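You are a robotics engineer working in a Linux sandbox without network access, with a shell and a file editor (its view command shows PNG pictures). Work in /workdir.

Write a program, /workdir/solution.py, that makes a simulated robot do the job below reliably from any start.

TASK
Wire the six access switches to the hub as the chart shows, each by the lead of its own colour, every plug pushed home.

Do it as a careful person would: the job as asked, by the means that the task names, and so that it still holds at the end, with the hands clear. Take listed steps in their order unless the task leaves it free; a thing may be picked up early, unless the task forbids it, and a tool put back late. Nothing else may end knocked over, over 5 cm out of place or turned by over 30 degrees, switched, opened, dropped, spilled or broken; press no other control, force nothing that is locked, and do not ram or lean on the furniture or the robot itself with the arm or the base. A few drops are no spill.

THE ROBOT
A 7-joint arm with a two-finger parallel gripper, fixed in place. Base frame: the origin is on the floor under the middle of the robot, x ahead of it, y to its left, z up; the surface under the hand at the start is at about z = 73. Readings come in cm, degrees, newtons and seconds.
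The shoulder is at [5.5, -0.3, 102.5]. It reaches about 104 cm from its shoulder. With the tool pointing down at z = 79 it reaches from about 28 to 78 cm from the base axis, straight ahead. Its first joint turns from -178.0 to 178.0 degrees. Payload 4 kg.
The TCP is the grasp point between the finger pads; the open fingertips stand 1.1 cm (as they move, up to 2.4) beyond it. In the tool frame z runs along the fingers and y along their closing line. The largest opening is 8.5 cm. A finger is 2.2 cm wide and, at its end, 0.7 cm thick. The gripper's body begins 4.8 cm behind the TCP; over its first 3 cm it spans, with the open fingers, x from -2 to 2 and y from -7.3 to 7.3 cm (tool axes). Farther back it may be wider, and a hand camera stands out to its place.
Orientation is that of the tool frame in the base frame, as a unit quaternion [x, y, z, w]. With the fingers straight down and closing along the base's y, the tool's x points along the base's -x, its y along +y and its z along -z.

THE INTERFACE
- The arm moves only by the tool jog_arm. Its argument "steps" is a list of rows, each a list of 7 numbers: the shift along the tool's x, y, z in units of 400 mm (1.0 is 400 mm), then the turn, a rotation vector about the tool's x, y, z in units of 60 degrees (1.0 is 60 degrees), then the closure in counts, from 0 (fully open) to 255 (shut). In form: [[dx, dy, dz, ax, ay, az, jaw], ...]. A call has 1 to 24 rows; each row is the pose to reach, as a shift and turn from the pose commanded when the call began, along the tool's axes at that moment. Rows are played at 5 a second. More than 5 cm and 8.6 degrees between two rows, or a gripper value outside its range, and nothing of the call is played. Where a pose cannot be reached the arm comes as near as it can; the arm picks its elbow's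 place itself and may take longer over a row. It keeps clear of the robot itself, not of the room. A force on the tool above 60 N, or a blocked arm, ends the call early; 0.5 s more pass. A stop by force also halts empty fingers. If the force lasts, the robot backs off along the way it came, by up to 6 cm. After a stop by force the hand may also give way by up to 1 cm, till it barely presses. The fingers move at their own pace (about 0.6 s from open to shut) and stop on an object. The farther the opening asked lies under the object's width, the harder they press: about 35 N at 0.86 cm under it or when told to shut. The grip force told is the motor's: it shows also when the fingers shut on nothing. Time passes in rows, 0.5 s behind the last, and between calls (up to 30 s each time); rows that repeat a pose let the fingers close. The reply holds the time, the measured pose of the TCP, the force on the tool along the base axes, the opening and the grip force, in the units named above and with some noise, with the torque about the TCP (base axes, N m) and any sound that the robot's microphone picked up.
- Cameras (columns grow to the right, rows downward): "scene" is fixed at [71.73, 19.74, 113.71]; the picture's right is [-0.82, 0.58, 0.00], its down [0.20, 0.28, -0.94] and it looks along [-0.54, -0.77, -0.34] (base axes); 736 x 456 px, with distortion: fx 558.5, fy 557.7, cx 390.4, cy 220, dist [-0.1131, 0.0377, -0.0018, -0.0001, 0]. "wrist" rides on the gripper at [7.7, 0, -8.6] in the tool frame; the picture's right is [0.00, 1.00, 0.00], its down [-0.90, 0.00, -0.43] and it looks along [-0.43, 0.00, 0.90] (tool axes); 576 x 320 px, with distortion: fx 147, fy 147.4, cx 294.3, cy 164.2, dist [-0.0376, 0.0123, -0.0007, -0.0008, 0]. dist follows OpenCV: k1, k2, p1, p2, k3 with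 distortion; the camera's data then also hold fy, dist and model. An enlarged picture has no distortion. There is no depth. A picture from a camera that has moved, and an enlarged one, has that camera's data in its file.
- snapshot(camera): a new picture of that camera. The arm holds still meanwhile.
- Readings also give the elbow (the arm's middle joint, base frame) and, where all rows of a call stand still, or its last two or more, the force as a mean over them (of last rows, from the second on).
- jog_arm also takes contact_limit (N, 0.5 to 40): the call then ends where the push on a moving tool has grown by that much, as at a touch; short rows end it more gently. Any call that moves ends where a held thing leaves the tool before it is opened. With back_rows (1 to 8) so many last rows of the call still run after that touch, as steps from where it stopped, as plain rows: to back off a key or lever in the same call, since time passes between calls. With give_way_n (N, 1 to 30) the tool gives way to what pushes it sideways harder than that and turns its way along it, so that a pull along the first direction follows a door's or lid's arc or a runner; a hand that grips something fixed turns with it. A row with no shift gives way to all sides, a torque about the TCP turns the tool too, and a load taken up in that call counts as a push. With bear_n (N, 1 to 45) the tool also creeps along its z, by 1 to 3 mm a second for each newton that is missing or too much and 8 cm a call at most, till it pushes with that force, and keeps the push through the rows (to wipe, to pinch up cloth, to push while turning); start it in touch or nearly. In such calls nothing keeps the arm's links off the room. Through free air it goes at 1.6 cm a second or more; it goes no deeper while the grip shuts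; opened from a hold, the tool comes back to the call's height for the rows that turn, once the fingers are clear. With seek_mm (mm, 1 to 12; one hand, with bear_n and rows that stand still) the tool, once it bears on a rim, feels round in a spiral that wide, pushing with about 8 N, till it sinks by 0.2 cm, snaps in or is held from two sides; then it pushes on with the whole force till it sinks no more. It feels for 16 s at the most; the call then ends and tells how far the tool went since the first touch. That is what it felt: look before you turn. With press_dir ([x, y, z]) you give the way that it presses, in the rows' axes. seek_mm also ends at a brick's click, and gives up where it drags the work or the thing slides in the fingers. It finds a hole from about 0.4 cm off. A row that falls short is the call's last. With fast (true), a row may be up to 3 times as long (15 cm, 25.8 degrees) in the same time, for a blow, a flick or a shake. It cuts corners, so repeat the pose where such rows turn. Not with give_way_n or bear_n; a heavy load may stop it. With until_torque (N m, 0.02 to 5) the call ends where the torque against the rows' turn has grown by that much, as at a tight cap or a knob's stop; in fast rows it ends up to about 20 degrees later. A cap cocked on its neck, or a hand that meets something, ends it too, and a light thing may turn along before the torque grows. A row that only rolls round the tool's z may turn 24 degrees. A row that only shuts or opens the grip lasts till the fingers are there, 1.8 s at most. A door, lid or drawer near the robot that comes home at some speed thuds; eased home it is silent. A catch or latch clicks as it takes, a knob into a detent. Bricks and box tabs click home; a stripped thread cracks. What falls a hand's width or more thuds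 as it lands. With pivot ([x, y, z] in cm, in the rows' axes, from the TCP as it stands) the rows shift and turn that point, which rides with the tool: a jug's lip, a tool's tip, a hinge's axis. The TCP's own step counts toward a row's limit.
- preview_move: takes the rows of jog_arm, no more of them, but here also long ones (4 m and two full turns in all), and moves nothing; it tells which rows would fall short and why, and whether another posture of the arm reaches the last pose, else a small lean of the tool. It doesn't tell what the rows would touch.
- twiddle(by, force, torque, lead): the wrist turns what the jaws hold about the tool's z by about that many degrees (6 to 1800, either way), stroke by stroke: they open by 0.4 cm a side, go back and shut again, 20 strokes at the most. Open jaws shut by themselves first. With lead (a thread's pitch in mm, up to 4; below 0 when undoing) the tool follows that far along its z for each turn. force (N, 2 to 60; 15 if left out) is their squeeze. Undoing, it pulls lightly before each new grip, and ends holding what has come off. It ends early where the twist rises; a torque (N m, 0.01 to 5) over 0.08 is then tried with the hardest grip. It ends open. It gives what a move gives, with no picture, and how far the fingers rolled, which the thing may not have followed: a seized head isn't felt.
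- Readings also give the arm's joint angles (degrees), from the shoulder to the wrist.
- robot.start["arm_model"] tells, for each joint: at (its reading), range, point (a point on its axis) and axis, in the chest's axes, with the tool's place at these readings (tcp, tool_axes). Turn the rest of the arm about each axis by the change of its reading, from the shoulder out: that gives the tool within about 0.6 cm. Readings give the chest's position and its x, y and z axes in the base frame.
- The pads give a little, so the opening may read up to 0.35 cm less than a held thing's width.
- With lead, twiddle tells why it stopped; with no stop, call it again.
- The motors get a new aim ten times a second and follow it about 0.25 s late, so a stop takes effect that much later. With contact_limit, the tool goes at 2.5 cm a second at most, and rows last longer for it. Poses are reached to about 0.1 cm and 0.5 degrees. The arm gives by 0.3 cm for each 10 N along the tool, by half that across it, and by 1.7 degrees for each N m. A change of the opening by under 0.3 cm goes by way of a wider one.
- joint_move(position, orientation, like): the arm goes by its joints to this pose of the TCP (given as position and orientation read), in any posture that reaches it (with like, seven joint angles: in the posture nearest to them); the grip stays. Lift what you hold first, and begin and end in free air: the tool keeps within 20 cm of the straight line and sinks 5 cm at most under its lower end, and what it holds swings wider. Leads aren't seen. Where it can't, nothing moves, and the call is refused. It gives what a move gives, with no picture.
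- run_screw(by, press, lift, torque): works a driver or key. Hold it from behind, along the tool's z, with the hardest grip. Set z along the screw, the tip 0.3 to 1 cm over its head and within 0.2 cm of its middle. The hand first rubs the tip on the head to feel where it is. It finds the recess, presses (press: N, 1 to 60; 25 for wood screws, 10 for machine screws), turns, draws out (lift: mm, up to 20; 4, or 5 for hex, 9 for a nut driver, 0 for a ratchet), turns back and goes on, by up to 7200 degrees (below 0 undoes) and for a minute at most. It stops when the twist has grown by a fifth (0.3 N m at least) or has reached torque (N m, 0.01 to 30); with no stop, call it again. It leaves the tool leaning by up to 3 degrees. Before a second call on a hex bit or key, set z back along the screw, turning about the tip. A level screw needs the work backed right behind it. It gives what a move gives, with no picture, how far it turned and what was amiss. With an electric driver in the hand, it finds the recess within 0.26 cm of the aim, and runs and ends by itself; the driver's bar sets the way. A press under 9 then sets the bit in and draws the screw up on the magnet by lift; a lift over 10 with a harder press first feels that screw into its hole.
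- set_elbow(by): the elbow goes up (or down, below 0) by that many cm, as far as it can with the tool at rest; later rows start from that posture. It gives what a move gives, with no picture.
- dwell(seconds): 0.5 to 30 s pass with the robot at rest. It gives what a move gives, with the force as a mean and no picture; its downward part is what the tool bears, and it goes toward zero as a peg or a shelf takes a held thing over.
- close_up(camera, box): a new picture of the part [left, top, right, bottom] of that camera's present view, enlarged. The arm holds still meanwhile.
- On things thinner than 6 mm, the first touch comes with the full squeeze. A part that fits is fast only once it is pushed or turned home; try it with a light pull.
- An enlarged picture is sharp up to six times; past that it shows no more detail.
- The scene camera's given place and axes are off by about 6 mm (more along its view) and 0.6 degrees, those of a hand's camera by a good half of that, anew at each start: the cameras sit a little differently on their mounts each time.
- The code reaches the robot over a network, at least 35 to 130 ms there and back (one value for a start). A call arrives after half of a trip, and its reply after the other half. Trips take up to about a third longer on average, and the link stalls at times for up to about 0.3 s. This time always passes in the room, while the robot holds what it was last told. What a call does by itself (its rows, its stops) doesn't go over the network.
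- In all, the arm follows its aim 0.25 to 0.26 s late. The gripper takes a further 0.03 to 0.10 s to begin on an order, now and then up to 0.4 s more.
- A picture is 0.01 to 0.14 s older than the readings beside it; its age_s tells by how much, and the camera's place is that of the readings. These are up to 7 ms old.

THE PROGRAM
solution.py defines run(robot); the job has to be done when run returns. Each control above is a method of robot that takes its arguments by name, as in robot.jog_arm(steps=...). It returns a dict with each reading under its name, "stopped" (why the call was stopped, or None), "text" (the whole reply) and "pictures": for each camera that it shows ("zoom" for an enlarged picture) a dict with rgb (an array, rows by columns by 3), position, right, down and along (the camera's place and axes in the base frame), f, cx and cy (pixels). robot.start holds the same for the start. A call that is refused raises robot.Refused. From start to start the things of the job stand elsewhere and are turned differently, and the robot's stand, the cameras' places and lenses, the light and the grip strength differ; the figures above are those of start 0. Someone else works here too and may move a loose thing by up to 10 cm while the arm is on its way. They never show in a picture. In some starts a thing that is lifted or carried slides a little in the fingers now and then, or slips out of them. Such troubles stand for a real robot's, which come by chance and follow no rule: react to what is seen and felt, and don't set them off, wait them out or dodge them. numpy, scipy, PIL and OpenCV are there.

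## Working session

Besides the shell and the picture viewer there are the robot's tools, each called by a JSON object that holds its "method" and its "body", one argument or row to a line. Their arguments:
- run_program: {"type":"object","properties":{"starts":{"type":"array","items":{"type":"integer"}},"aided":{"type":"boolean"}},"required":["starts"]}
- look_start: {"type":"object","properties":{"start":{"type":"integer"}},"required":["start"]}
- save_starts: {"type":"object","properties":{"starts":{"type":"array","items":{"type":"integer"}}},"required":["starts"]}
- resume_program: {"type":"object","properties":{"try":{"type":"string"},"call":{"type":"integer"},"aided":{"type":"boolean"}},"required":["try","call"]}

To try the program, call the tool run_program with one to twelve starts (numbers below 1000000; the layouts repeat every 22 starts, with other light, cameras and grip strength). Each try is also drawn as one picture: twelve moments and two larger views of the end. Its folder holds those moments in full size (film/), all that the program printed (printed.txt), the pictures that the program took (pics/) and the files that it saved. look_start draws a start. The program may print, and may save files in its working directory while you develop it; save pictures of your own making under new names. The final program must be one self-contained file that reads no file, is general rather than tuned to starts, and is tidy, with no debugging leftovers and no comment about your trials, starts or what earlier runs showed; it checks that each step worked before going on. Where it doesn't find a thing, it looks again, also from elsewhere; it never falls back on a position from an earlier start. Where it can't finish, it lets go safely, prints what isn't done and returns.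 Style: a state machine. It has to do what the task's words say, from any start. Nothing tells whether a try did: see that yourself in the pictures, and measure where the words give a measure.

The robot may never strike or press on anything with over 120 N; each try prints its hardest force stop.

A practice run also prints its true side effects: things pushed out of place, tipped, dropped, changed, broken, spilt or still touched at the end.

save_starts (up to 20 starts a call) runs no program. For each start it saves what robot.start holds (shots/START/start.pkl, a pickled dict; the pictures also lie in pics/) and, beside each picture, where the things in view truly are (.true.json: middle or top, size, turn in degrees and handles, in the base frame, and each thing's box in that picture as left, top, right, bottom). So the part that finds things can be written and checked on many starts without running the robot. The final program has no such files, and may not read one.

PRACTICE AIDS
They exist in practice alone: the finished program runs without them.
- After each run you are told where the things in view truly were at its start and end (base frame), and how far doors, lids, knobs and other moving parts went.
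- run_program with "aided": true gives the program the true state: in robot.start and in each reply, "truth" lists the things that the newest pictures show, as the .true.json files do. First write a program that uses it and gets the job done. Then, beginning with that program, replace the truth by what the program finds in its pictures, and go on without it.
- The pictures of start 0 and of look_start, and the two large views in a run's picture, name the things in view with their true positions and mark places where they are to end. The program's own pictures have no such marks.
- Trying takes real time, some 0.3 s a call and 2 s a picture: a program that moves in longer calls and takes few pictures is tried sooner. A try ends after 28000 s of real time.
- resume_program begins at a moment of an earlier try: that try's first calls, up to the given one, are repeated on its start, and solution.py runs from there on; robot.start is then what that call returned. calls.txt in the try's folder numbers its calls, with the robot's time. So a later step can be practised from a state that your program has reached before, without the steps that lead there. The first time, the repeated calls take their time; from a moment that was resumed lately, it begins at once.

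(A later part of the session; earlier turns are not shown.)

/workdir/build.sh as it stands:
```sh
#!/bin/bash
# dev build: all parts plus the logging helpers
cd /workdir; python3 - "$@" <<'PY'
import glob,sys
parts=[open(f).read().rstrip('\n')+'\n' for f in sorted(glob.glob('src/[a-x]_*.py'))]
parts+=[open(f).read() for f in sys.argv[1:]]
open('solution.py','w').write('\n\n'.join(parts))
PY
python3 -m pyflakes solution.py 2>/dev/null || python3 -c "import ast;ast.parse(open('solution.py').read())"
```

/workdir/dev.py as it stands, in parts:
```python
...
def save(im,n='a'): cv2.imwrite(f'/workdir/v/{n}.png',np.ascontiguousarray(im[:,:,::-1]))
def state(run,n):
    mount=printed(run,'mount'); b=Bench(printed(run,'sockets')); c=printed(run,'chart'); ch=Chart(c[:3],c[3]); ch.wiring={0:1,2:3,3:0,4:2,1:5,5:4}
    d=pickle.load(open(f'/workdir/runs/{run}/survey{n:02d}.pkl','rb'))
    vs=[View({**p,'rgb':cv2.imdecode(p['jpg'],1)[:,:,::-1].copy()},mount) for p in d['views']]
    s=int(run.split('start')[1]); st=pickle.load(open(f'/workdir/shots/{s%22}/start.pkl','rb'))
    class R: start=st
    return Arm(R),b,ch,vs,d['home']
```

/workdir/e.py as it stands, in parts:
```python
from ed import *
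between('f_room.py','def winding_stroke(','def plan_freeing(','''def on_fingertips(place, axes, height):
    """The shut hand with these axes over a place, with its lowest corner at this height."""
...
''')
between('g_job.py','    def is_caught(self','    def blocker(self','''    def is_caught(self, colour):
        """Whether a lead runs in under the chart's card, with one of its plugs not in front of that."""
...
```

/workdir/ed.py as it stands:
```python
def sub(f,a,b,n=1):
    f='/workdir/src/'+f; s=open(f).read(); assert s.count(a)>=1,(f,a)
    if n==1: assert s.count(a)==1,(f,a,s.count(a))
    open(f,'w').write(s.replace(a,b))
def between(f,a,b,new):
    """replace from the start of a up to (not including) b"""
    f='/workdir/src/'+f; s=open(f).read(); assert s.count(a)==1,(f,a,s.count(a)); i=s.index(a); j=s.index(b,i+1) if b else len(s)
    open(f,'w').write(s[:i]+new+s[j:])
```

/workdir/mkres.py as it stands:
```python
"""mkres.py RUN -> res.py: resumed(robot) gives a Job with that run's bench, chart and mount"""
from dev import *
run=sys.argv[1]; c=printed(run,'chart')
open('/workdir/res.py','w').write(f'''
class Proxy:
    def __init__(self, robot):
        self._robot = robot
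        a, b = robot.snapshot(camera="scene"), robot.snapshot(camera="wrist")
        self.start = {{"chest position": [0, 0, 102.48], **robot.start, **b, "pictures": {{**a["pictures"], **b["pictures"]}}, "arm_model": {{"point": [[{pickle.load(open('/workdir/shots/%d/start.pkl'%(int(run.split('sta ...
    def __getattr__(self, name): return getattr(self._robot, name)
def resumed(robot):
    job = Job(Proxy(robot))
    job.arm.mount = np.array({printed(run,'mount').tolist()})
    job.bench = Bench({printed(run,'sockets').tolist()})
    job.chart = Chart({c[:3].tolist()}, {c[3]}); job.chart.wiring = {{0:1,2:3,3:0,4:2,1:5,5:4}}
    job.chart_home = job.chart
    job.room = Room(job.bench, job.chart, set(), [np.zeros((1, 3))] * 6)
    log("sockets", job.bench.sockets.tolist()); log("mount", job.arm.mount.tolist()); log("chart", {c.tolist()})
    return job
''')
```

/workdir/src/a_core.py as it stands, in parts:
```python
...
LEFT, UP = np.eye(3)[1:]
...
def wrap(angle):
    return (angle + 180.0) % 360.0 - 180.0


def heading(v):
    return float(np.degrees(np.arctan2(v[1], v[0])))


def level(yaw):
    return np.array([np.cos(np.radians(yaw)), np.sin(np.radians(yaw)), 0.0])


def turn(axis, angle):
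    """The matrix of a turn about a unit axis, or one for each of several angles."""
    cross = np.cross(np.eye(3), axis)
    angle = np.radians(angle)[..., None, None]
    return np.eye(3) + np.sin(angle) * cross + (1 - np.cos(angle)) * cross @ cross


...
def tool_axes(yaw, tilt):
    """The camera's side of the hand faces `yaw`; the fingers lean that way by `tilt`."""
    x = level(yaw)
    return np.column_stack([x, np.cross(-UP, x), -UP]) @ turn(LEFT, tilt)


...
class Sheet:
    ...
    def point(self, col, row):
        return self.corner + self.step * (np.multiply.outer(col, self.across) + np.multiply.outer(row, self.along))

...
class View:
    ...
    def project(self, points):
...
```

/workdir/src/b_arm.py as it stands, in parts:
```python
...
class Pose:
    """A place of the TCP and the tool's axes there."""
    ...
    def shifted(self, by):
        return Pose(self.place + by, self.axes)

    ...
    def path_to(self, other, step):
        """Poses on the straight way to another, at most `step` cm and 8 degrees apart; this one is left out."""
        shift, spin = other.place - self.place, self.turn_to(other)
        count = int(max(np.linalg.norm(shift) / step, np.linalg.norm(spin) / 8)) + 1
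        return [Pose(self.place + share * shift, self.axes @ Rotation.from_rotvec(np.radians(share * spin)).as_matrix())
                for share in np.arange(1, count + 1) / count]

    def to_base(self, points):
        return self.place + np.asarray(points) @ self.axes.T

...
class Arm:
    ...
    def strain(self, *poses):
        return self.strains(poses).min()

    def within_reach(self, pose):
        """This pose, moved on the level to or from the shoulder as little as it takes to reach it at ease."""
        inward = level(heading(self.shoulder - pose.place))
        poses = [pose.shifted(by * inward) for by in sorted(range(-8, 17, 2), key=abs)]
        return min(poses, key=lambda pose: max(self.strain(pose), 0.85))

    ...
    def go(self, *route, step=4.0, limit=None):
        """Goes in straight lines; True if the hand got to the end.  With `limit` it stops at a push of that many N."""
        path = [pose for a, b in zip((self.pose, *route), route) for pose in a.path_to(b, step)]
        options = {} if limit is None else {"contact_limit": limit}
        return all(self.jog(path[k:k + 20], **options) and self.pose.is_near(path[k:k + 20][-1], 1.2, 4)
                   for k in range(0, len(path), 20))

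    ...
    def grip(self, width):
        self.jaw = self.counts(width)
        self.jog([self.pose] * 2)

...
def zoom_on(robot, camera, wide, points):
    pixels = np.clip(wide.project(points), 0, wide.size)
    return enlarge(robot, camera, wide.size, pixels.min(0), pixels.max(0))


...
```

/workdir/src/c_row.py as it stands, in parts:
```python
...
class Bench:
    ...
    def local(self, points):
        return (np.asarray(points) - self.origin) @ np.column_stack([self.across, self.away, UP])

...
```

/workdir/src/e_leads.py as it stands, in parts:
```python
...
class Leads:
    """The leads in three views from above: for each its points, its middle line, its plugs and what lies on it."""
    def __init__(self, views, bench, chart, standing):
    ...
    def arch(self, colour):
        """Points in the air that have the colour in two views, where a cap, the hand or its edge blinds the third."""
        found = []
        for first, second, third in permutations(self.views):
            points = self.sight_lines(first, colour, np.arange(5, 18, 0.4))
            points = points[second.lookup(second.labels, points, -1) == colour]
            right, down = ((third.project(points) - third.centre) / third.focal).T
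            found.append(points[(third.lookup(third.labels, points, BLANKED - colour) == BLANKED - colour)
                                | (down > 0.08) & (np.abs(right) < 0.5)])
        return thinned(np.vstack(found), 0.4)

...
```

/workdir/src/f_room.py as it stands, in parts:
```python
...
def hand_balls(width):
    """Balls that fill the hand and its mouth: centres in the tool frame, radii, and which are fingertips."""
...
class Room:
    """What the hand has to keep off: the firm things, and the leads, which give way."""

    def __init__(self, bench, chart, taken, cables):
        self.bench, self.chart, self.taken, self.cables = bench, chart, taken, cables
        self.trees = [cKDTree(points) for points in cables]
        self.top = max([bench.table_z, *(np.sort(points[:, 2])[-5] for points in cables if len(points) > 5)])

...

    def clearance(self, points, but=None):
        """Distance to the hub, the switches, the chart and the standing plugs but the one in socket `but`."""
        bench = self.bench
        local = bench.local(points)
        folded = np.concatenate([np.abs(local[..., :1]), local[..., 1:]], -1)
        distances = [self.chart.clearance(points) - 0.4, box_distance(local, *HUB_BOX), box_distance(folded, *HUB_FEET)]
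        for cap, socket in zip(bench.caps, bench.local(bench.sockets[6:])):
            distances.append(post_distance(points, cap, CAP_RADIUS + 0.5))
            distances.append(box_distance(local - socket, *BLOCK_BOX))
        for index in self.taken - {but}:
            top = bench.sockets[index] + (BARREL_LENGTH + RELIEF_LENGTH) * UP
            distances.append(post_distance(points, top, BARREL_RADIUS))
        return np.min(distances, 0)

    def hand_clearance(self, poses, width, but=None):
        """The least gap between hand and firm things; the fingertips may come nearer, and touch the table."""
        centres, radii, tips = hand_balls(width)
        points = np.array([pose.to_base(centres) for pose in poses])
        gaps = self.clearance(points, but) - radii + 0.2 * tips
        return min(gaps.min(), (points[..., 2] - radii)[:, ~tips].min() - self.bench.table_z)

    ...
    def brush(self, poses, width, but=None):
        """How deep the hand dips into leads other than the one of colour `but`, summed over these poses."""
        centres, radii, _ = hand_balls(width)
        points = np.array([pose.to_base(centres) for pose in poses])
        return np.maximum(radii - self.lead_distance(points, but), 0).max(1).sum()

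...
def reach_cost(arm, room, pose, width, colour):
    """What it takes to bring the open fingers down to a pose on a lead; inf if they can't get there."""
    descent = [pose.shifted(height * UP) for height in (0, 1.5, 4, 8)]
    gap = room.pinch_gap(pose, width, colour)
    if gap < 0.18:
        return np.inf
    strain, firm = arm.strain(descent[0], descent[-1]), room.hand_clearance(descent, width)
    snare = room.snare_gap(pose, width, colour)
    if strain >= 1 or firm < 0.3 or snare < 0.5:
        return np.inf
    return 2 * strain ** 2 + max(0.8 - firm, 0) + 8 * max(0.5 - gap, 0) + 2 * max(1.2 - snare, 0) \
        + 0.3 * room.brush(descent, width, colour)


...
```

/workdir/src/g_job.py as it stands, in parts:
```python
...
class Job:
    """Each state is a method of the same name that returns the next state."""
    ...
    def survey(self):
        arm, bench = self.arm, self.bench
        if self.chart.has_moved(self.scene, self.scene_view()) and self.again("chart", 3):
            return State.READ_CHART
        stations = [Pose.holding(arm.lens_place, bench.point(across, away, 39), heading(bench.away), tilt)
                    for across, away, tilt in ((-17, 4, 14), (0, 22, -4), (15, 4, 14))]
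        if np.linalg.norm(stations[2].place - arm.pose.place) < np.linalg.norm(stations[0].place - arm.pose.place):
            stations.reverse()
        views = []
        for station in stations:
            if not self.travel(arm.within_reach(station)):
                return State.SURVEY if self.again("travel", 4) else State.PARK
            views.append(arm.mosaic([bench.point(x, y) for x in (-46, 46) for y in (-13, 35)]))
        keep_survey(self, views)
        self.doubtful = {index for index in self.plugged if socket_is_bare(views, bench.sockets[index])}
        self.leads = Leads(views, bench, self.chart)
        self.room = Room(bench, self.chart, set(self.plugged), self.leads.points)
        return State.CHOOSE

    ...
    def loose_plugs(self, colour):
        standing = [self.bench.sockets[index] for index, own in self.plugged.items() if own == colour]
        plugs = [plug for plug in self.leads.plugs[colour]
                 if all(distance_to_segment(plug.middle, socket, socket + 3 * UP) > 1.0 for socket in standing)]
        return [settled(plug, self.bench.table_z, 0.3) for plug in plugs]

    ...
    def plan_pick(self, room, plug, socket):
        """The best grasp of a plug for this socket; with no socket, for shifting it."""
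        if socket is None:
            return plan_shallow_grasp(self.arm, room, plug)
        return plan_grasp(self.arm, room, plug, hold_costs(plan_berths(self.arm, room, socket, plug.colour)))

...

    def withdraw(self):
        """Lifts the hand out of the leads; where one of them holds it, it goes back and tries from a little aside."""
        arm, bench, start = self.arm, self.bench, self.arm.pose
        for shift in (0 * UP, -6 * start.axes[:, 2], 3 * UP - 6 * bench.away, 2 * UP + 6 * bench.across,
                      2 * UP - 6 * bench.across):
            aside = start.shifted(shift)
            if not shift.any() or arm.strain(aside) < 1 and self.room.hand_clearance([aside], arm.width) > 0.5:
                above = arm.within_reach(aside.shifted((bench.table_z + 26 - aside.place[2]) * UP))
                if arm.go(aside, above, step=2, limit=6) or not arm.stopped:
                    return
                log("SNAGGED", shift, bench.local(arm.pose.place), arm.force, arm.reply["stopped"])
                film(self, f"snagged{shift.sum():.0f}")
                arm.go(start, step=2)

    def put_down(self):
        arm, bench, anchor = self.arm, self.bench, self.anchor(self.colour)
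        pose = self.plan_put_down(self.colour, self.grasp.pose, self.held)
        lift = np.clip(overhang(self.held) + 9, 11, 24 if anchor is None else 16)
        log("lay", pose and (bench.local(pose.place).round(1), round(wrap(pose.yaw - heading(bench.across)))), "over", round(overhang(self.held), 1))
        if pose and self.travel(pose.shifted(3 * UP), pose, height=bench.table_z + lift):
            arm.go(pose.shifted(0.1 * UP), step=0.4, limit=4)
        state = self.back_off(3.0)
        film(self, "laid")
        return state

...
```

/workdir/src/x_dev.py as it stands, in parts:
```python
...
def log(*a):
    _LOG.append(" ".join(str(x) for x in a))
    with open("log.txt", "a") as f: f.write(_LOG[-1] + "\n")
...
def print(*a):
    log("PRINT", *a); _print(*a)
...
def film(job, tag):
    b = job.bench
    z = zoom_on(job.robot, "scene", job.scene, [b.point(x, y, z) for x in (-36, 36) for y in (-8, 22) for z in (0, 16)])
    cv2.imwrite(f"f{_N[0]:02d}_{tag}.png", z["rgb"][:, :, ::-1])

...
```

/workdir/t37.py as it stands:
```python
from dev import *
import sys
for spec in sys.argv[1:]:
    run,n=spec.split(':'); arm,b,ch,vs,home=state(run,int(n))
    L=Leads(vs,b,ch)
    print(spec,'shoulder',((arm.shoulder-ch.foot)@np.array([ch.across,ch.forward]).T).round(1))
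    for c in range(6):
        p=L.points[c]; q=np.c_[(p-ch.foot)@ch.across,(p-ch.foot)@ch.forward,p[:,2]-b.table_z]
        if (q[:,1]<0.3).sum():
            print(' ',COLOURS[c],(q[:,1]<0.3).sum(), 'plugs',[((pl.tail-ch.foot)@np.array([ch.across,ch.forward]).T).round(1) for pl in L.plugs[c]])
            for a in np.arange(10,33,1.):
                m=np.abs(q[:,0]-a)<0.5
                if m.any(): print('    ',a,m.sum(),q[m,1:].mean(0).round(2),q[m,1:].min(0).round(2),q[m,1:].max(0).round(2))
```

View /workdir/v/a.png

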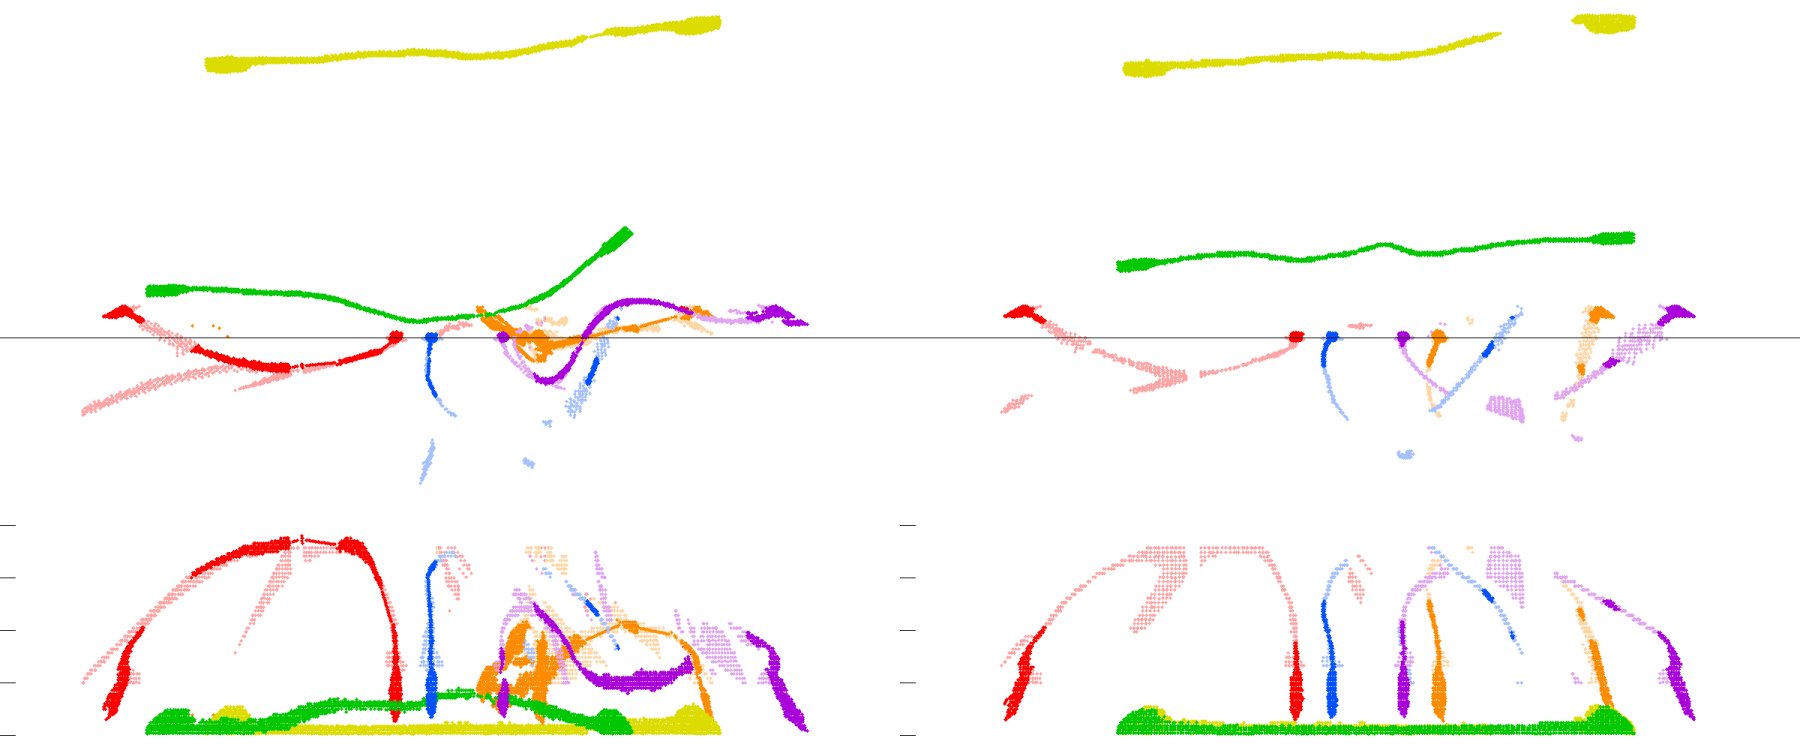

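```bash
cd /workdir && cat > /tmp/p.py <<'E'
from ed import *
sub('e_leads.py','np.arange(5, 18, 0.4)','np.arange(5, 19.5, 0.4)')
between('f_room.py','    def __init__(self, bench, chart, taken, cables):','    def clearance(self, points, but=None):','''    def __init__(self, bench, chart, taken, cables=NO_POINTS, arches=NO_POINTS):
        self.bench, self.chart, self.taken, self.cables, self.arches = bench, chart, taken, cables, arches
        leads = [np.vstack(both) for both in zip(cables, arches)]
        self.trees = [cKDTree(points) for points in leads]
        self.top = max([bench.table_z, *(np.sort(points[:, 2])[-5] for points in leads if len(points) > 5)])

    def with_cables(self, cables):
        return Room(self.bench, self.chart, self.taken, [np.vstack(both) for both in zip(self.cables, cables)],
                    self.arches)

    def without_flat_cables(self):
        return Room(self.bench, self.chart, self.taken,
                    [points[points[:, 2] > self.bench.table_z + 1.2] for points in self.cables], self.arches)

''')
sub('f_room.py','cables=NO_POINTS, arches=NO_POINTS','cables, arches')
sub('g_job.py','''        self.leads = Leads(views, bench, self.chart)
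        self.room = Room(bench, self.chart, set(self.plugged), self.leads.points)''','''        self.leads = Leads(views, bench, self.chart, set(self.plugged.values()))
        self.room = Room(bench, self.chart, set(self.plugged), self.leads.points, self.leads.arches)''')
E
python3 /tmp/p.py; cat t12.py; sed -i 's/\[np.zeros((1, 3))\] \* 6)/[np.zeros((1, 3))] * 6, [np.zeros((0, 3))] * 6)/' mkres.py; grep -l "Leads(" t*.py | tr '\n' ' '
```

```text
from dev import *
for a in sys.argv[1:]:
    run,n=a.split(':'); n=int(n)
    arm,b,ch,vs,home=state(run,n); t=time.time(); L=Leads(vs,b,ch); room=Room(b,ch,set(home),L.points); print('==',a,'leads',round(time.time()-t,1),{COLOURS[k]:[COLOURS[o] for o in c] for k,c in enumerate(L.covered_by) if c})
    j=Job.__new__(Job); j.arm,j.bench,j.chart,j.leads,j.room,j.plugged=arm,b,ch,L,room,home; j.setbacks=Counter(); j.tried=[]; j.doubtful=set(); j.checked=set()
    print('astray',[COLOURS[c] for c in range(6) if j.is_astray(c)],[len(l) for l in L.lines]); t=time.time(); s=j.choose(); print(round(time.time()-t,1))
    if s is State.UNPLUG: del j.plugged[j.socket]; j.socket=None
    if s in (State.PICK,State.PINCH,State.UNPLUG):
        g=j.grasp.pose.shifted(8*UP)
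        t=time.time(); q=arm.best_posture(g,j.grasp.pose)[0]; r=plan_route(arm,ch,g,q,89); print('route',round(time.time()-t,2),len(r),q.round())
        arm.pose,arm.joints=r[-1]
        if j.socket is not None:
            t=time.time(); p=plan_plugging(arm,room,j.socket,j.grasp.held).pose; so=stand_off(b,p); q=arm.best_posture(so,p)[0]; r=plan_route(arm,ch,so,q,88); print('berth',round(time.time()-t,2),round(wrap(p.yaw-heading(b.away))))
            for p,q in r: print('    ',b.local(p.place).round(),q.round(),round(wrap(p.yaw-heading(b.away))),round(angle_between(p.axes[:,2],-UP)))
        else:
            t=time.time(); p=j.plan_put_down(j.colour,j.grasp.pose,j.grasp.held); print("virtual",p and b.local(j.grasp.held.carried_to(p).face),"lay",round(time.time()-t,1),p and (b.local(p.place),wrap(p.yaw-heading(b.across))))
t12.py t13.py t19.py t27.py t28.py t34.py t37.py t38.py t39.py t40.py t41.py t7.py 
```

```bash
cd /workdir && sed -i 's/L=Leads(vs,b,ch); room=Room(b,ch,set(home),L.points)/L=Leads(vs,b,ch,set(home.values())); room=Room(b,ch,set(home),L.points,L.arches)/; s/j.setbacks=Counter();/j.setbacks=Counter(); j.chart_home=ch;/' t12.py t28.py t37.py t38.py && cat > t42.py <<'E'
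from dev import *
def mk(a):
    run,n=a.split(':'); n=int(n)
    arm,b,ch,vs,home=state(run,n); L=Leads(vs,b,ch,set(home.values())); room=Room(b,ch,set(home),L.points,L.arches)
    j=Job.__new__(Job); j.arm,j.bench,j.chart,j.leads,j.room,j.plugged=arm,b,ch,L,room,home; j.setbacks=Counter(); j.tried=[]; j.doubtful=set(); j.checked=set(); j.chart_home=ch
    return j
if __name__=='__main__':
  for a in sys.argv[1:]:
    j=mk(a); b=j.bench; room=j.room
    c=3
    for p in j.loose_plugs(c):
        for sock in (9,None):
            g=j.plan_pick(room,p,sock)
            if not g: print(a,b.local(p.middle),sock,None); continue
            print(a,b.local(p.middle).round(1),sock,'cost',round(g.cost,2),'tilt',round(g.pose.tilt),'yaw',round(wrap(g.pose.yaw-heading(b.across))),'brush',[round(room.brush([g.pose.shifted(h*UP)],g.width,c),1) for h in (0,1.5,4,8,12)])
E
python3 t42.py 037_start40:12 037_start46:12 037_start46:16
```

```text
037_start40:12 [-20.7   6.9   0.5] 9 cost 0.1 tilt 50 yaw -173 brush [np.float64(0.0), np.float64(0.0), np.float64(0.0), np.float64(0.0), np.float64(0.0)]
037_start40:12 [-20.7   6.9   0.5] None cost 0.0 tilt 0 yaw -173 brush [np.float64(0.0), np.float64(0.0), np.float64(0.0), np.float64(0.0), np.float64(0.0)]
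037_start40:12 [25.4  9.4  0.5] 9 cost 0.07 tilt 50 yaw 3 brush [np.float64(0.0), np.float64(0.0), np.float64(0.0), np.float64(0.0), np.float64(0.0)]
037_start40:12 [25.4  9.4  0.5] None cost 0.0 tilt 0 yaw 3 brush [np.float64(0.0), np.float64(0.0), np.float64(0.0), np.float64(0.0), np.float64(0.0)]
037_start46:12 [14.7 14.8  0.5] 9 cost 0.54 tilt 50 yaw 14 brush [np.float64(0.0), np.float64(0.0), np.float64(0.0), np.float64(0.0), np.float64(0.0)]
037_start46:12 [14.7 14.8  0.5] None cost 0.6 tilt 0 yaw 14 brush [np.float64(0.0), np.float64(0.0), np.float64(0.0), np.float64(0.0), np.float64(0.0)]
037_start46:12 [-30.5   6.5   0.5] 9 cost 0.32 tilt 50 yaw 177 brush [np.float64(0.0), np.float64(0.0), np.float64(0.0), np.float64(0.2), np.float64(0.0)]
037_start46:12 [-30.5   6.5   0.5] None cost 2.85 tilt 0 yaw -153 brush [np.float64(0.9), np.float64(0.5), np.float64(0.2), np.float64(0.0), np.float64(0.0)]
037_start46:16 [16.   9.3  0.5] 9 cost 1.87 tilt 50 yaw 1 brush [np.float64(0.0), np.float64(0.0), np.float64(0.0), np.float64(0.0), np.float64(0.4)]
037_start46:16 [16.   9.3  0.5] None cost 0.1 tilt 0 yaw 37 brush [np.float64(0.0), np.float64(0.0), np.float64(0.0), np.float64(0.0), np.float64(0.0)]
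037_start46:16 [-27.4   4.4   0.5] 9 cost 8.42 tilt 44 yaw 145 brush [np.float64(4.0), np.float64(4.1), np.float64(4.6), np.float64(2.3), np.float64(1.1)]
037_start46:16 [-27.4   4.4   0.5] None cost 0.91 tilt 0 yaw -179 brush [np.float64(0.6), np.float64(1.2), np.float64(0.9), np.float64(0.3), np.float64(0.0)]
```

```bash
cd /workdir && cat >> t42.py <<'E'
E
python3 - <<'E'
import sys; sys.argv=['x']
from t42 import *
j=mk('037_start46:12'); b=j.bench; room=j.room
p=[p for p in j.loose_plugs(3) if b.local(p.middle)[0]<0][0]
g=j.plan_pick(room,p,9)
c,r,tips=hand_balls(g.width); P=g.pose.to_base(c); gaps=room.clearance(P)-r
for k in gaps.argsort()[:6]: print(c[k],r[k],b.local(P[k]).round(1),gaps[k].round(2))
own=room.trees[3].query(P)[0]-r
for k in own.argsort()[:6]: print('own',c[k],r[k],b.local(P[k]).round(1),own[k].round(2))
print(b.local(j.leads.lines[3]).round(1).tolist())
ims=[]
for v in j.leads.views:
    px=v.project(b.point(-25,5,1)).astype(int); ims.append(cv2.resize(v.rgb[max(px[1]-100,0):px[1]+100,max(px[0]-150,0):px[0]+150],(600,400)))
save(np.hstack(ims))
E
```

```text
[ 0.55 -1.95 -0.2 ] 0.7 [-29.    4.4   2.9] 0.54
[ 0.28 -1.6   1.05] 0.35 [-29.7   4.8   1.9] 0.57
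[-0.82 -1.6   1.6 ] 0.35 [-29.4   4.8   0.7] 0.57
[-0.28 -1.6   1.6 ] 0.35 [-29.8   4.8   1.1] 0.57
[-0.82 -1.6   2.1 ] 0.35 [-29.8   4.8   0.4] 0.57
[-0.28 -1.6   1.05] 0.35 [-29.4   4.8   1.5] 0.58
own [-0.5  0.   1.2] 0.5 [-29.2   6.4   1.2] -0.43
own [0.5 0.  1.2] 0.5 [-29.9   6.4   2. ] -0.35
own [-0.5  0.   0. ] 0.5 [-28.3   6.3   2. ] -0.33
own [0.5 0.  0. ] 0.5 [-29.    6.4   2.8] -0.09
own [-0.5  0.  -1.2] 0.5 [-27.4   6.3   2.8] 0.43
own [ 0.5  0.  -1.2] 0.5 [-28.    6.3   3.5] 0.64
[[-31.2, 6.5, 0.7], [-30.4, 6.4, 0.8], [-29.6, 6.4, 0.8], [-28.7, 6.4, 0.8], [-27.8, 6.4, 0.8], [-27.0, 6.4, 0.6], [-26.1, 6.4, 0.6], [-24.6, 6.5, 0.6], [-23.2, 6.6, 0.5], [-22.3, 6.6, 0.5], [-21.5, 6.6, 0.5], [-20.7, 6.6, 0.5], [-19.1, 6.7, 0.4], [-18.0, 6.6, 0.4], [-17.1, 6.6, 0.5], [-15.7, 6.6, 0.5], [-14.0, 6.7, 0.5], [-12.9, 7.1, 0.4], [-12.1, 7.3, 0.4], [-11.3, 7.6, 0.4], [-10.1, 8.0, 0.4], [-8.9, 8.6, 0.4], [-7.9, 9.2, 0.4], [-7.0, 9.5, 0.4], [-5.8, 9.6, 0.5], [-4.2, 9.5, 0.5], [-3.2, 9.6, 0.5], [-2.3, 9.7, 0.5], [-1.6, 10.0, 0.5], [-0.6, 10.3, 0.6], [0.9, 10.8, 0.6], [2.0, 11.3, 0.6], [3.1, 11.7, 0.6], [3.8, 12.0, 0.7], [5.1, 12.5, 0.6], [6.1, 12.8, 0.5], [7.0, 13.0, 0.6], [8.3, 13.3, 0.6], [9.5, 13.6, 0.6], [10.4, 13.8, 0.6], [12.0, 14.1, 0.7], [12.8, 14.3, 0.8], [13.7, 14.4, 0.8], [14.9, 14.8, 0.8], [15.7, 15.0, 0.7]]
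```

View /workdir/v/a.png

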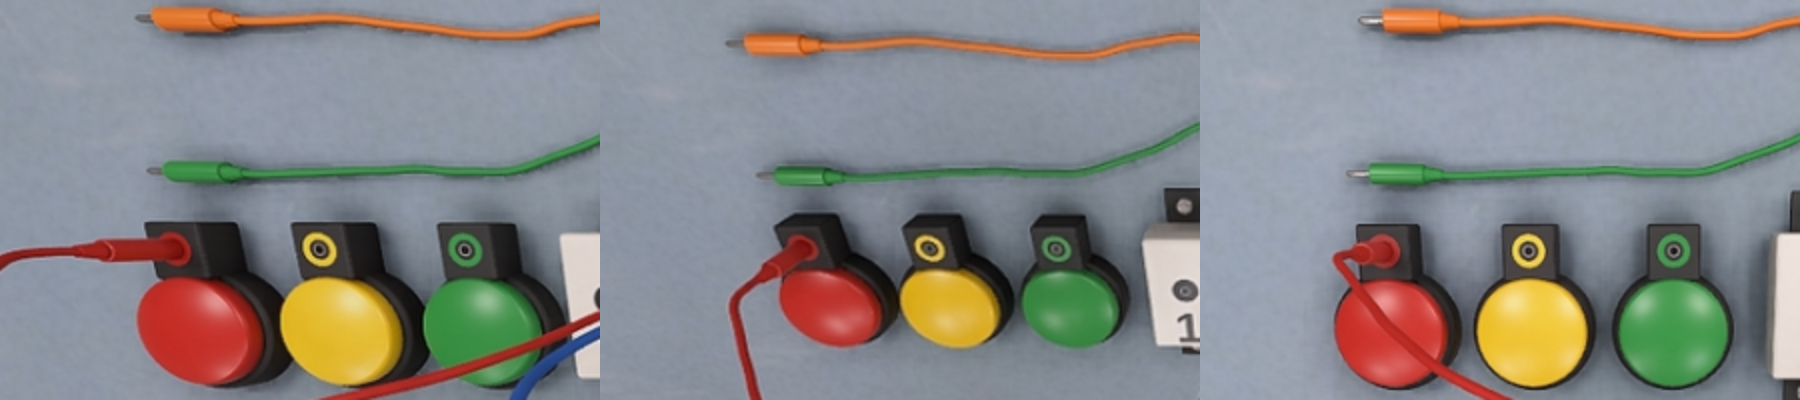

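```bash
cd /workdir && python3 - <<'E'
from ed import *
sub('f_room.py',"        + 0.3 * room.brush(descent, width, colour)","        + 0.7 * room.brush(descent, width, colour)")
E
cat > e10.py <<'E'


def look(job, tag):
    p = job.arm.pose.place
    z = zoom_on(job.robot, "scene", job.scene, [p + np.array([x, y, z]) for x in (-9, 9) for y in (-9, 9) for z in (-6, 14)])
    cv2.imwrite(f"p_{tag}.png", z["rgb"][:, :, ::-1])


def run(robot):
    job = resumed(robot)
    arm, bench = job.arm, job.bench
    job.room = Room(bench, job.chart, set(range(12)), job.room.cables, job.room.arches)
    start = arm.pose
    def rise(tag):
        above = arm.within_reach(arm.pose.shifted((bench.table_z + 26 - arm.pose.place[2]) * UP))
        ok = arm.go(above, step=2, limit=6) or not arm.stopped
        log(tag, ok, bench.local(arm.pose.place).round(1), arm.force, np.array(arm.reply["torque"]) @ arm.pose.axes, arm.width)
        look(job, tag)
        return ok
    if rise("00"): return
    taut = arm.pose
    for k, (width, roll, lean) in enumerate(VARIANTS):
        slack = Pose(taut.place - 2.5 * UP, tool_axes(start.yaw + roll, 0) @ turn(np.array([1.0, 0, 0]), lean))
        log("variant", width, roll, lean, "strain", arm.strain(taut, slack), job.room.hand_clearance([slack], width))
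        if arm.strain(taut, slack) >= 1: continue
        arm.go(taut.shifted(-2.5 * UP), step=2)
        arm.grip(width)
        ok = arm.go(slack, step=2, limit=8)
        look(job, f"{k + 1}0")
        log("turned", ok, arm.force)
        if rise(f"{k + 1}1"): return
        arm.go(slack, step=2)
        arm.go(taut.shifted(-2.5 * UP), step=2)

VARIANTS = [(6, 0, 0), (6, 0, 40), (6, 0, -40), (6, 70, 0), (6, -70, 0)]
E
python3 mkres.py 037_start40 && ./build.sh res.py e10.py; cat pm.py
```

```text
import cv2,glob,sys,numpy as np,os
fs=sorted(glob.glob(f'/workdir/runs/{sys.argv[1]}/p_*.png')); cols=int(sys.argv[2]) if len(sys.argv)>2 else 3
ims=[]
for f in fs:
    m=cv2.imread(f); w=1560//cols; m=cv2.resize(m,(w,w*m.shape[0]//m.shape[1]),interpolation=cv2.INTER_AREA); cv2.putText(m,os.path.basename(f)[2:-4],(3,16),0,0.6,(0,255,255),2); ims.append(m)
h=max(m.shape[0] for m in ims); ims=[np.pad(m,((0,h-m.shape[0]),(0,0),(0,0))) for m in ims]
while len(ims)%cols: ims.append(ims[0]*0)
cv2.imwrite('/workdir/v/a.png',np.vstack([np.hstack(ims[i:i+cols]) for i in range(0,len(ims),cols)]))
```

{"method": "resume_program", "body": {
  "try": "037_start40",
  "call": 668
}}

```text
start 40: the program ran to its end; ended at 846 s after 10 calls; force stops 0; side effects: none; picture: runs/038_start40/film.png
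truly, at the start (base frame, cm): red lead middle [51.0, -10.1, 73.3]; red plug middle [51.9, 13.2, 73.5], turned 161.0 degrees; red plug middle [50.4, -33.4, 73.5], turned 132.0 degrees; yellow lead middle [62.6, -24.9, 73.4]; yellow plug middle [60.6, -1.7, 73.5], turned 6.0 degrees; yellow plug middle [65.0, -47.8, 73.6], turned 178.0 degrees; green lead middle [43.1, -24.2, 73.3]; green plug middle [41.8, -0.9, 73.5], turned 16.0 degrees; green plug middle [44.4, -47.5, 73.5], turned 165.0 degrees; blue lead middle [57.0, -29.8, 73.3]; blue plug middle [52.4, -7.2, 73.5], turned 135.0 degrees; blue plug middle [59.4, -52.5, 73.5], turned -9.0 degrees; orange lead middle [47.5, -14.5, 73.3]; orange plug middle [47.8, 8.9, 73.5], turned 38.0 degrees; orange plug middle [47.2, -37.8, 73.5], turned 173.0 degrees; purple lead middle [58.5, -21.4, 73.4]
truly, at the end (base frame, cm): red lead middle [41.2, -5.6, 82.8]; red plug middle [37.5, 9.0, 76.2], turned -177.0 degrees; red plug middle [35.0, -16.9, 76.8], turned 43.0 degrees; yellow lead middle [62.6, -24.9, 73.4]; yellow plug middle [60.6, -1.7, 73.5], turned 6.0 degrees; yellow plug middle [65.0, -47.8, 73.6], turned 178.0 degrees; green lead middle [38.6, -22.2, 77.8]; green plug middle [37.5, -6.0, 76.2], turned -178.0 degrees; green plug middle [44.6, -43.2, 73.6], turned 12.0 degrees; blue lead middle [31.5, -27.9, 86.5]; blue plug middle [35.0, -20.3, 76.8], turned 133.0 degrees; blue plug middle [37.5, -38.0, 76.2], turned 11.0 degrees; orange lead middle [30.4, -37.1, 85.6]; orange plug middle [35.0, -30.5, 76.8], turned 126.0 degrees; orange plug middle [37.5, -45.5, 76.2], turned 21.0 degrees; purple lead middle [32.3, -39.0, 85.5]
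```

```bash
cd /workdir; tail -n +5 runs/038_start40/log.txt | cut -c1-200; python3 pm.py 038_start40 2
```

```text
00 False [-16.4   8.1  16.8] [-0.9  2.8 -1.8] [-0.06  -0.029 -0.042] 1.88
variant 6 0 0 strain 0.03726921498665947 8.090784790288883
turned True [ 1.  -0.7  0.6]
11 True [-16.5   8.2  25.9] [-0.5  0.2 -0.9] [ 0.02  0.08 -0.  ] 6.01
```

View /workdir/v/a.png

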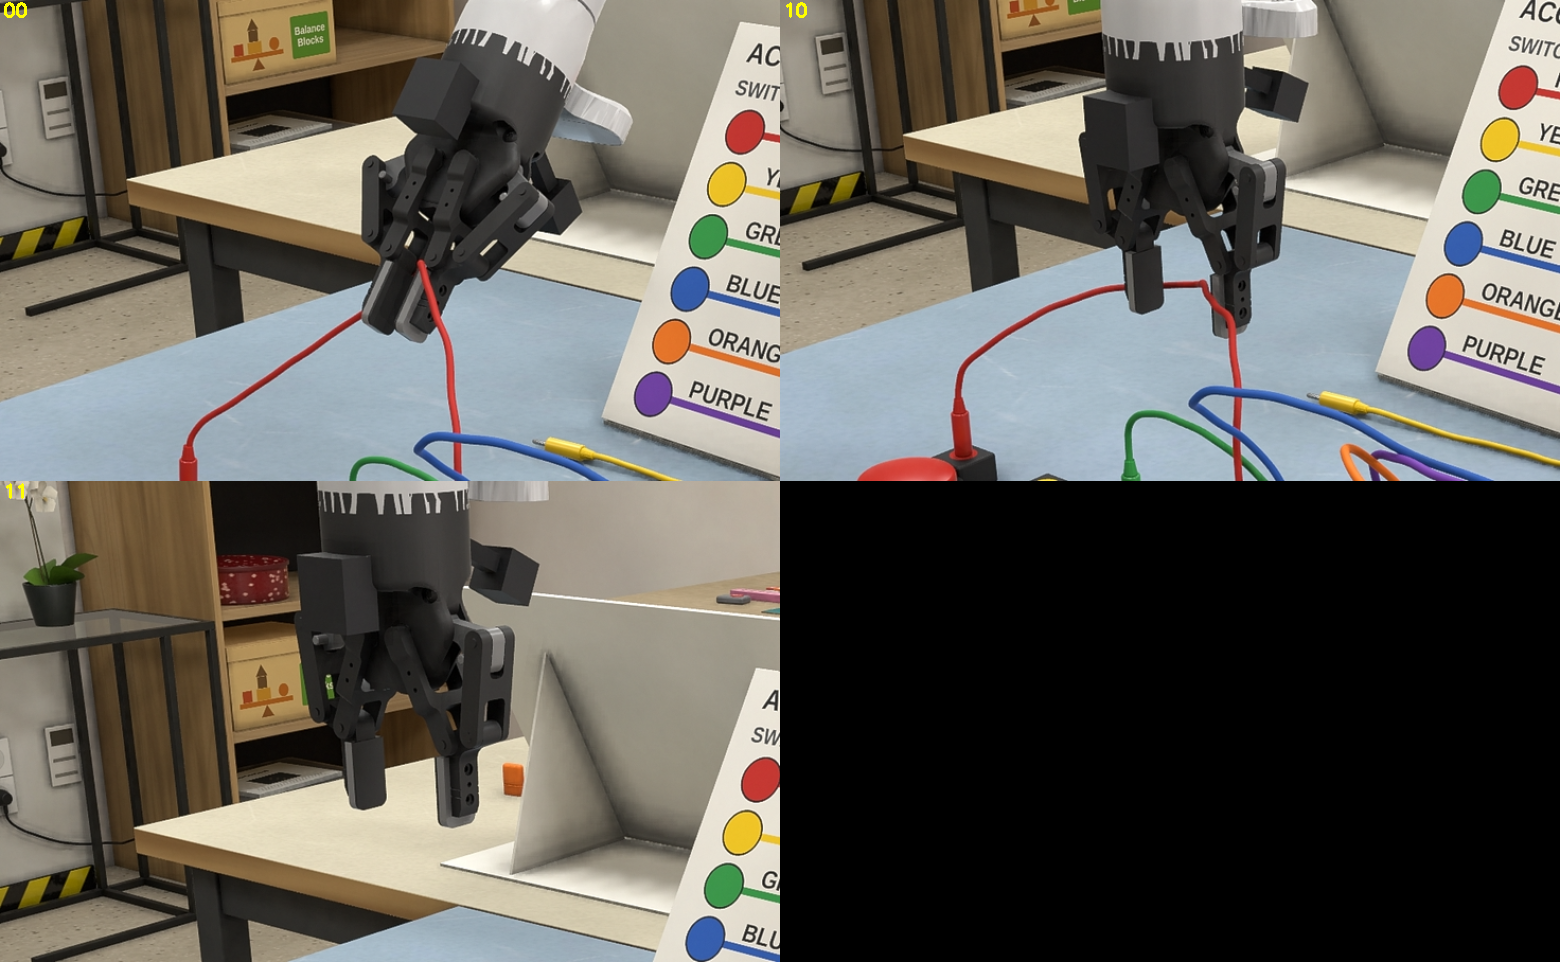

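```bash
cd /workdir && python3 mkres.py 037_start46 && ./build.sh res.py e10.py
```

```text
(no output)
```

{"method": "resume_program", "body": {
  "try": "037_start46",
  "call": 804
}}

```text
start 46: the program ran to its end; ended at 1135 s after 36 calls; force stops 0; side effects: sw red lead is still touched; picture: runs/039_start46/film.png
truly, at the start (base frame, cm): red lead middle [26.3, -53.9, 73.3]; red plug middle [43.1, -37.7, 73.5], turned 110.0 degrees; red plug middle [9.6, -70.3, 73.5], turned 119.0 degrees; yellow lead middle [27.8, -67.7, 73.3]; yellow plug middle [43.1, -50.1, 73.5], turned -40.0 degrees; yellow plug middle [12.8, -85.4, 73.5], turned 140.0 degrees; green lead middle [21.2, -48.5, 73.4]; green plug middle [35.4, -30.2, 73.5], turned -45.0 degrees; green plug middle [9.1, -68.4, 73.5], turned 147.0 degrees; blue lead middle [8.8, -63.2, 73.8]; blue plug middle [23.8, -71.6, 73.9], turned 11.0 degrees; blue plug middle [-7.6, -74.6, 73.5], turned -37.0 degrees; orange lead middle [22.8, -52.1, 73.3]; orange plug middle [39.9, -36.3, 73.5], turned 54.0 degrees; orange plug middle [5.6, -68.0, 73.5], turned 124.0 degrees; purple lead middle [28.2, -57.5, 73.3]
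truly, at the end (base frame, cm): red lead middle [24.8, -33.0, 86.1]; red plug middle [32.9, -27.2, 76.3], turned 130.0 degrees; red plug middle [12.9, -43.7, 76.8], turned -8.0 degrees; yellow lead middle [27.8, -67.7, 73.3]; yellow plug middle [43.1, -50.2, 73.6], turned 139.0 degrees; yellow plug middle [13.1, -85.7, 73.6], turned -44.0 degrees; green lead middle [13.8, -48.3, 75.1]; green plug middle [31.2, -33.8, 73.6], turned 128.0 degrees; green plug middle [2.7, -67.4, 73.6], turned -17.0 degrees; blue lead middle [2.5, -49.2, 86.3]; blue plug middle [10.4, -46.2, 76.8], turned -15.0 degrees; blue plug middle [-0.3, -60.4, 76.2], turned 55.0 degrees; orange lead middle [1.7, -55.7, 80.1]; orange plug middle [3.2, -53.4, 76.7], turned 60.0 degrees; orange plug middle [-5.6, -65.8, 76.2], turned 2.0 degrees; purple lead middle [-2.0, -59.8, 80.7]
```

```bash
cd /workdir; tail -n +5 runs/039_start46/log.txt | cut -c1-200; python3 pm.py 039_start46 3
```

```text
00 False [-27.3   4.4  12.2] [-0.1 -1.5 -4. ] [-0.128  0.008 -0.03 ] 2.96
variant 6 0 0 strain 0.0 3.041715673445331
turned True [0.1 0.4 0.4]
11 False [-27.3   4.4  11.6] [ 0.5 -0.7 -3.3] [-0.128  0.021 -0.04 ] 6.04
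variant 6 0 40 strain 0.0 3.5075340216873467
turned True [-1.2 -0.7 -2.1]
21 False [-27.3   4.3  10. ] [-2.9  0.6 -4.6] [-0.037  0.026 -0.022] 6.04
variant 6 0 -40 strain 1.6326329877478645 2.3233102720077325
variant 6 70 0 strain 0.0 1.7635476052284356
turned True [ 0.4  0.2 -0.1]
41 False [-27.4   4.4  12.5] [ 0.3  0.2 -4. ] [-0.16 -0.04  0.08] 6.08
variant 6 -70 0 strain 0.0 1.7554237382526938
turned False [-3.4 -2.1 -1.9]
51 False [-26.8   4.2   9.6] [-1.9 -2.9 -3.1] [ 0.103  0.174 -0.111] 6.08
```

View /workdir/v/a.png

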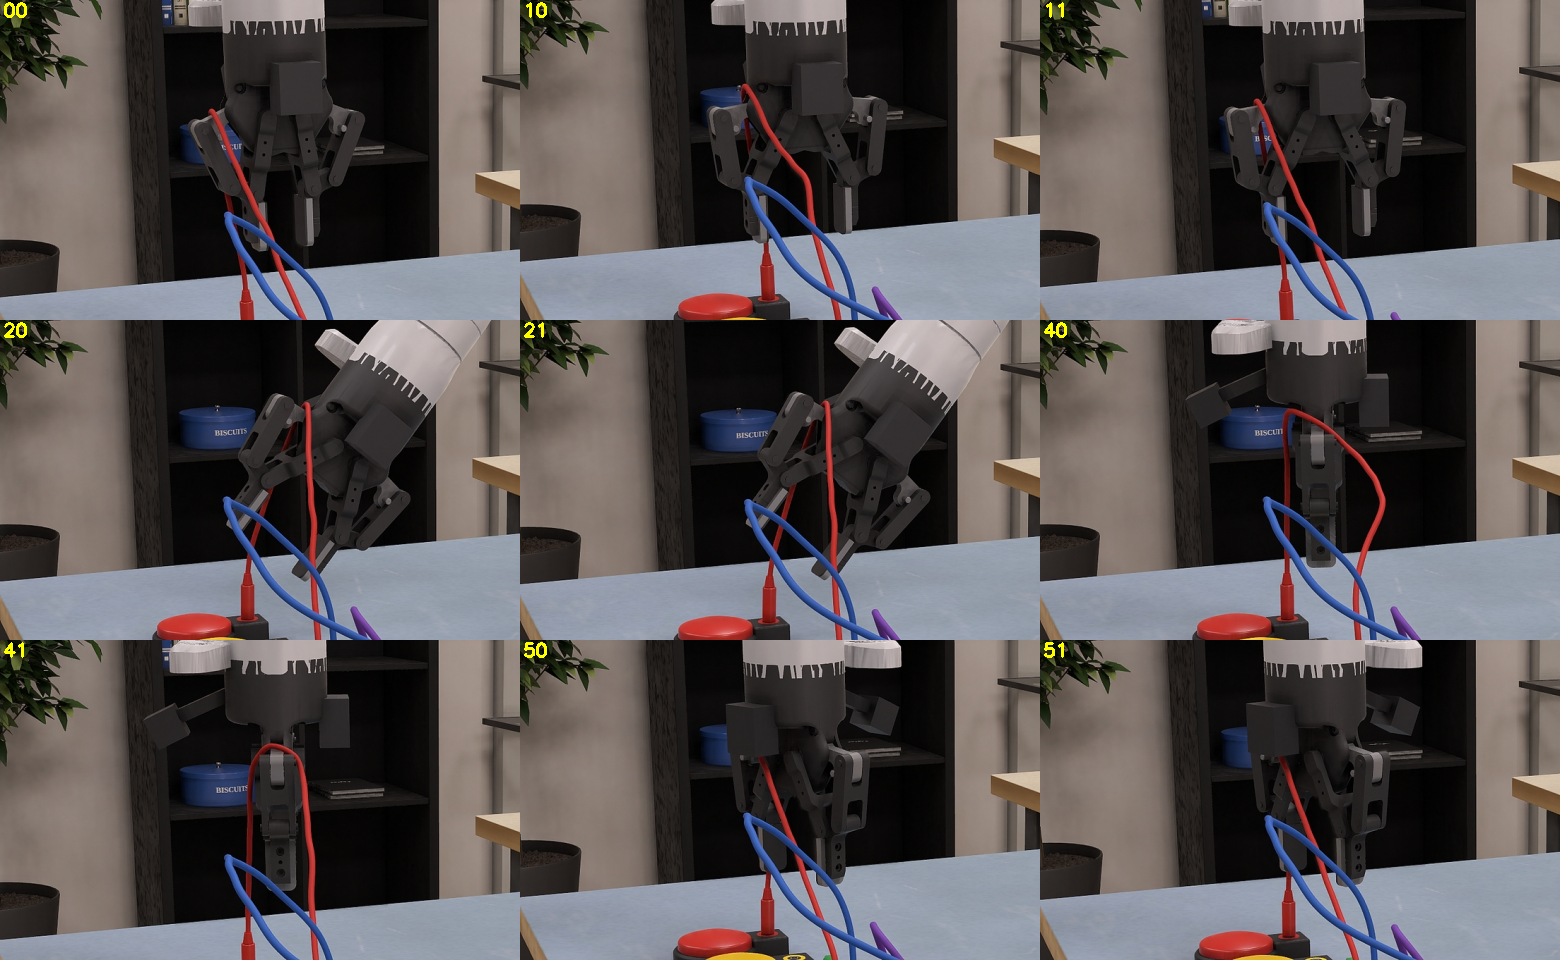

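```bash
cd /workdir && python3 - <<'E'
from ed import *
between('g_job.py','    def withdraw(self):','    def put_down(self):','''    def rise(self, limit=6):
        """Lifts the hand out of the leads; False if one of them holds it with that force."""
        arm = self.arm
        above = arm.within_reach(arm.pose.shifted((self.bench.table_z + 26 - arm.pose.place[2]) * UP))
        risen = arm.go(above, step=2, limit=limit) or not arm.stopped
        if not risen: log("SNAGGED", self.bench.local(arm.pose.place), arm.width, arm.force); film(self, f"snagged{len(_LOG)}")  # dev
        return risen

    def withdraw(self):
        """Lifts the empty hand, and slips out of a lead that has hooked on it.

        A lead between the fingers comes off when they hang wide open, one over a knuckle when the hand steps aside.
        """
        arm, start = self.arm, self.arm.pose
        if self.rise():
            return
        slack = arm.pose.shifted(-min(arm.pose.place[2] - start.place[2], 2.5) * UP)
        escapes = [(6.0, slack, Pose(slack.place, tool_axes(start.yaw, 0)))]
        escapes += [(1.2, start, start.shifted(UP + 9 * level(heading(self.bench.away) + side)))
                    for side in (0, 60, -60, 120, -120, 180)]
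        for width, first, last in escapes:
            if arm.strain(first, last) < 1 and self.room.hand_clearance(first.path_to(last, 2), width) > 0.5:
                arm.go(arm.pose.shifted(-UP))
                arm.grip(width)
                if arm.go(first, step=2, limit=8) and arm.go(last, step=2, limit=6) and self.rise():
                    return
        self.rise(40)

''')
E
cat > e10.py <<'E'


def run(robot):
    job = resumed(robot)
    job.room = Room(job.bench, job.chart, set(range(12)), job.room.cables, job.room.arches)
    job.withdraw()
    log("end", job.bench.local(job.arm.pose.place), job.arm.force)
    film(job, "end")
E
./build.sh res.py e10.py
```

```text
(no output)
```

{"method": "resume_program", "body": {
  "try": "037_start46",
  "call": 804
}}

```text
start 46: the program ran to its end; ended at 1136 s after 24 calls; force stops 0; side effects: none; picture: runs/040_start46/film.png
truly, at the start (base frame, cm): red lead middle [26.3, -53.9, 73.3]; red plug middle [43.1, -37.7, 73.5], turned 110.0 degrees; red plug middle [9.6, -70.3, 73.5], turned 119.0 degrees; yellow lead middle [27.8, -67.7, 73.3]; yellow plug middle [43.1, -50.1, 73.5], turned -40.0 degrees; yellow plug middle [12.8, -85.4, 73.5], turned 140.0 degrees; green lead middle [21.2, -48.5, 73.4]; green plug middle [35.4, -30.2, 73.5], turned -45.0 degrees; green plug middle [9.1, -68.4, 73.5], turned 147.0 degrees; blue lead middle [8.8, -63.2, 73.8]; blue plug middle [23.8, -71.6, 73.9], turned 11.0 degrees; blue plug middle [-7.6, -74.6, 73.5], turned -37.0 degrees; orange lead middle [22.8, -52.1, 73.3]; orange plug middle [39.9, -36.3, 73.5], turned 54.0 degrees; orange plug middle [5.6, -68.0, 73.5], turned 124.0 degrees; purple lead middle [28.2, -57.5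, 73.3]
truly, at the end (base frame, cm): red lead middle [25.2, -34.1, 86.4]; red plug middle [32.9, -27.2, 76.2], turned 132.0 degrees; red plug middle [12.8, -43.7, 76.8], turned -9.0 degrees; yellow lead middle [27.8, -67.7, 73.3]; yellow plug middle [43.1, -50.2, 73.6], turned 139.0 degrees; yellow plug middle [13.1, -85.7, 73.6], turned -44.0 degrees; green lead middle [13.8, -48.3, 75.1]; green plug middle [31.2, -33.8, 73.6], turned 128.0 degrees; green plug middle [2.7, -67.4, 73.6], turned -17.0 degrees; blue lead middle [2.5, -49.2, 86.3]; blue plug middle [10.4, -46.2, 76.8], turned -15.0 degrees; blue plug middle [-0.3, -60.4, 76.2], turned 55.0 degrees; orange lead middle [1.7, -55.7, 80.1]; orange plug middle [3.2, -53.4, 76.7], turned 60.0 degrees; orange plug middle [-5.6, -65.8, 76.2], turned 2.0 degrees; purple lead middle [-2.0, -59.8, 80.7]
```

```bash
cd /workdir; tail -n +5 runs/040_start46/log.txt | cut -c1-200; python3 mkres.py 037_start40 && ./build.sh res.py e10.py
```

```text
SNAGGED [-27.322   4.362  12.21 ] 2.96 [-0.1 -1.5 -4.5]
SNAGGED [-27.223   4.362  11.66 ] 6.02 [ 0.8 -0.8 -4.5]
end [-19.466   8.952  26.07 ] [ 0.  -0.5 -0.8]
```

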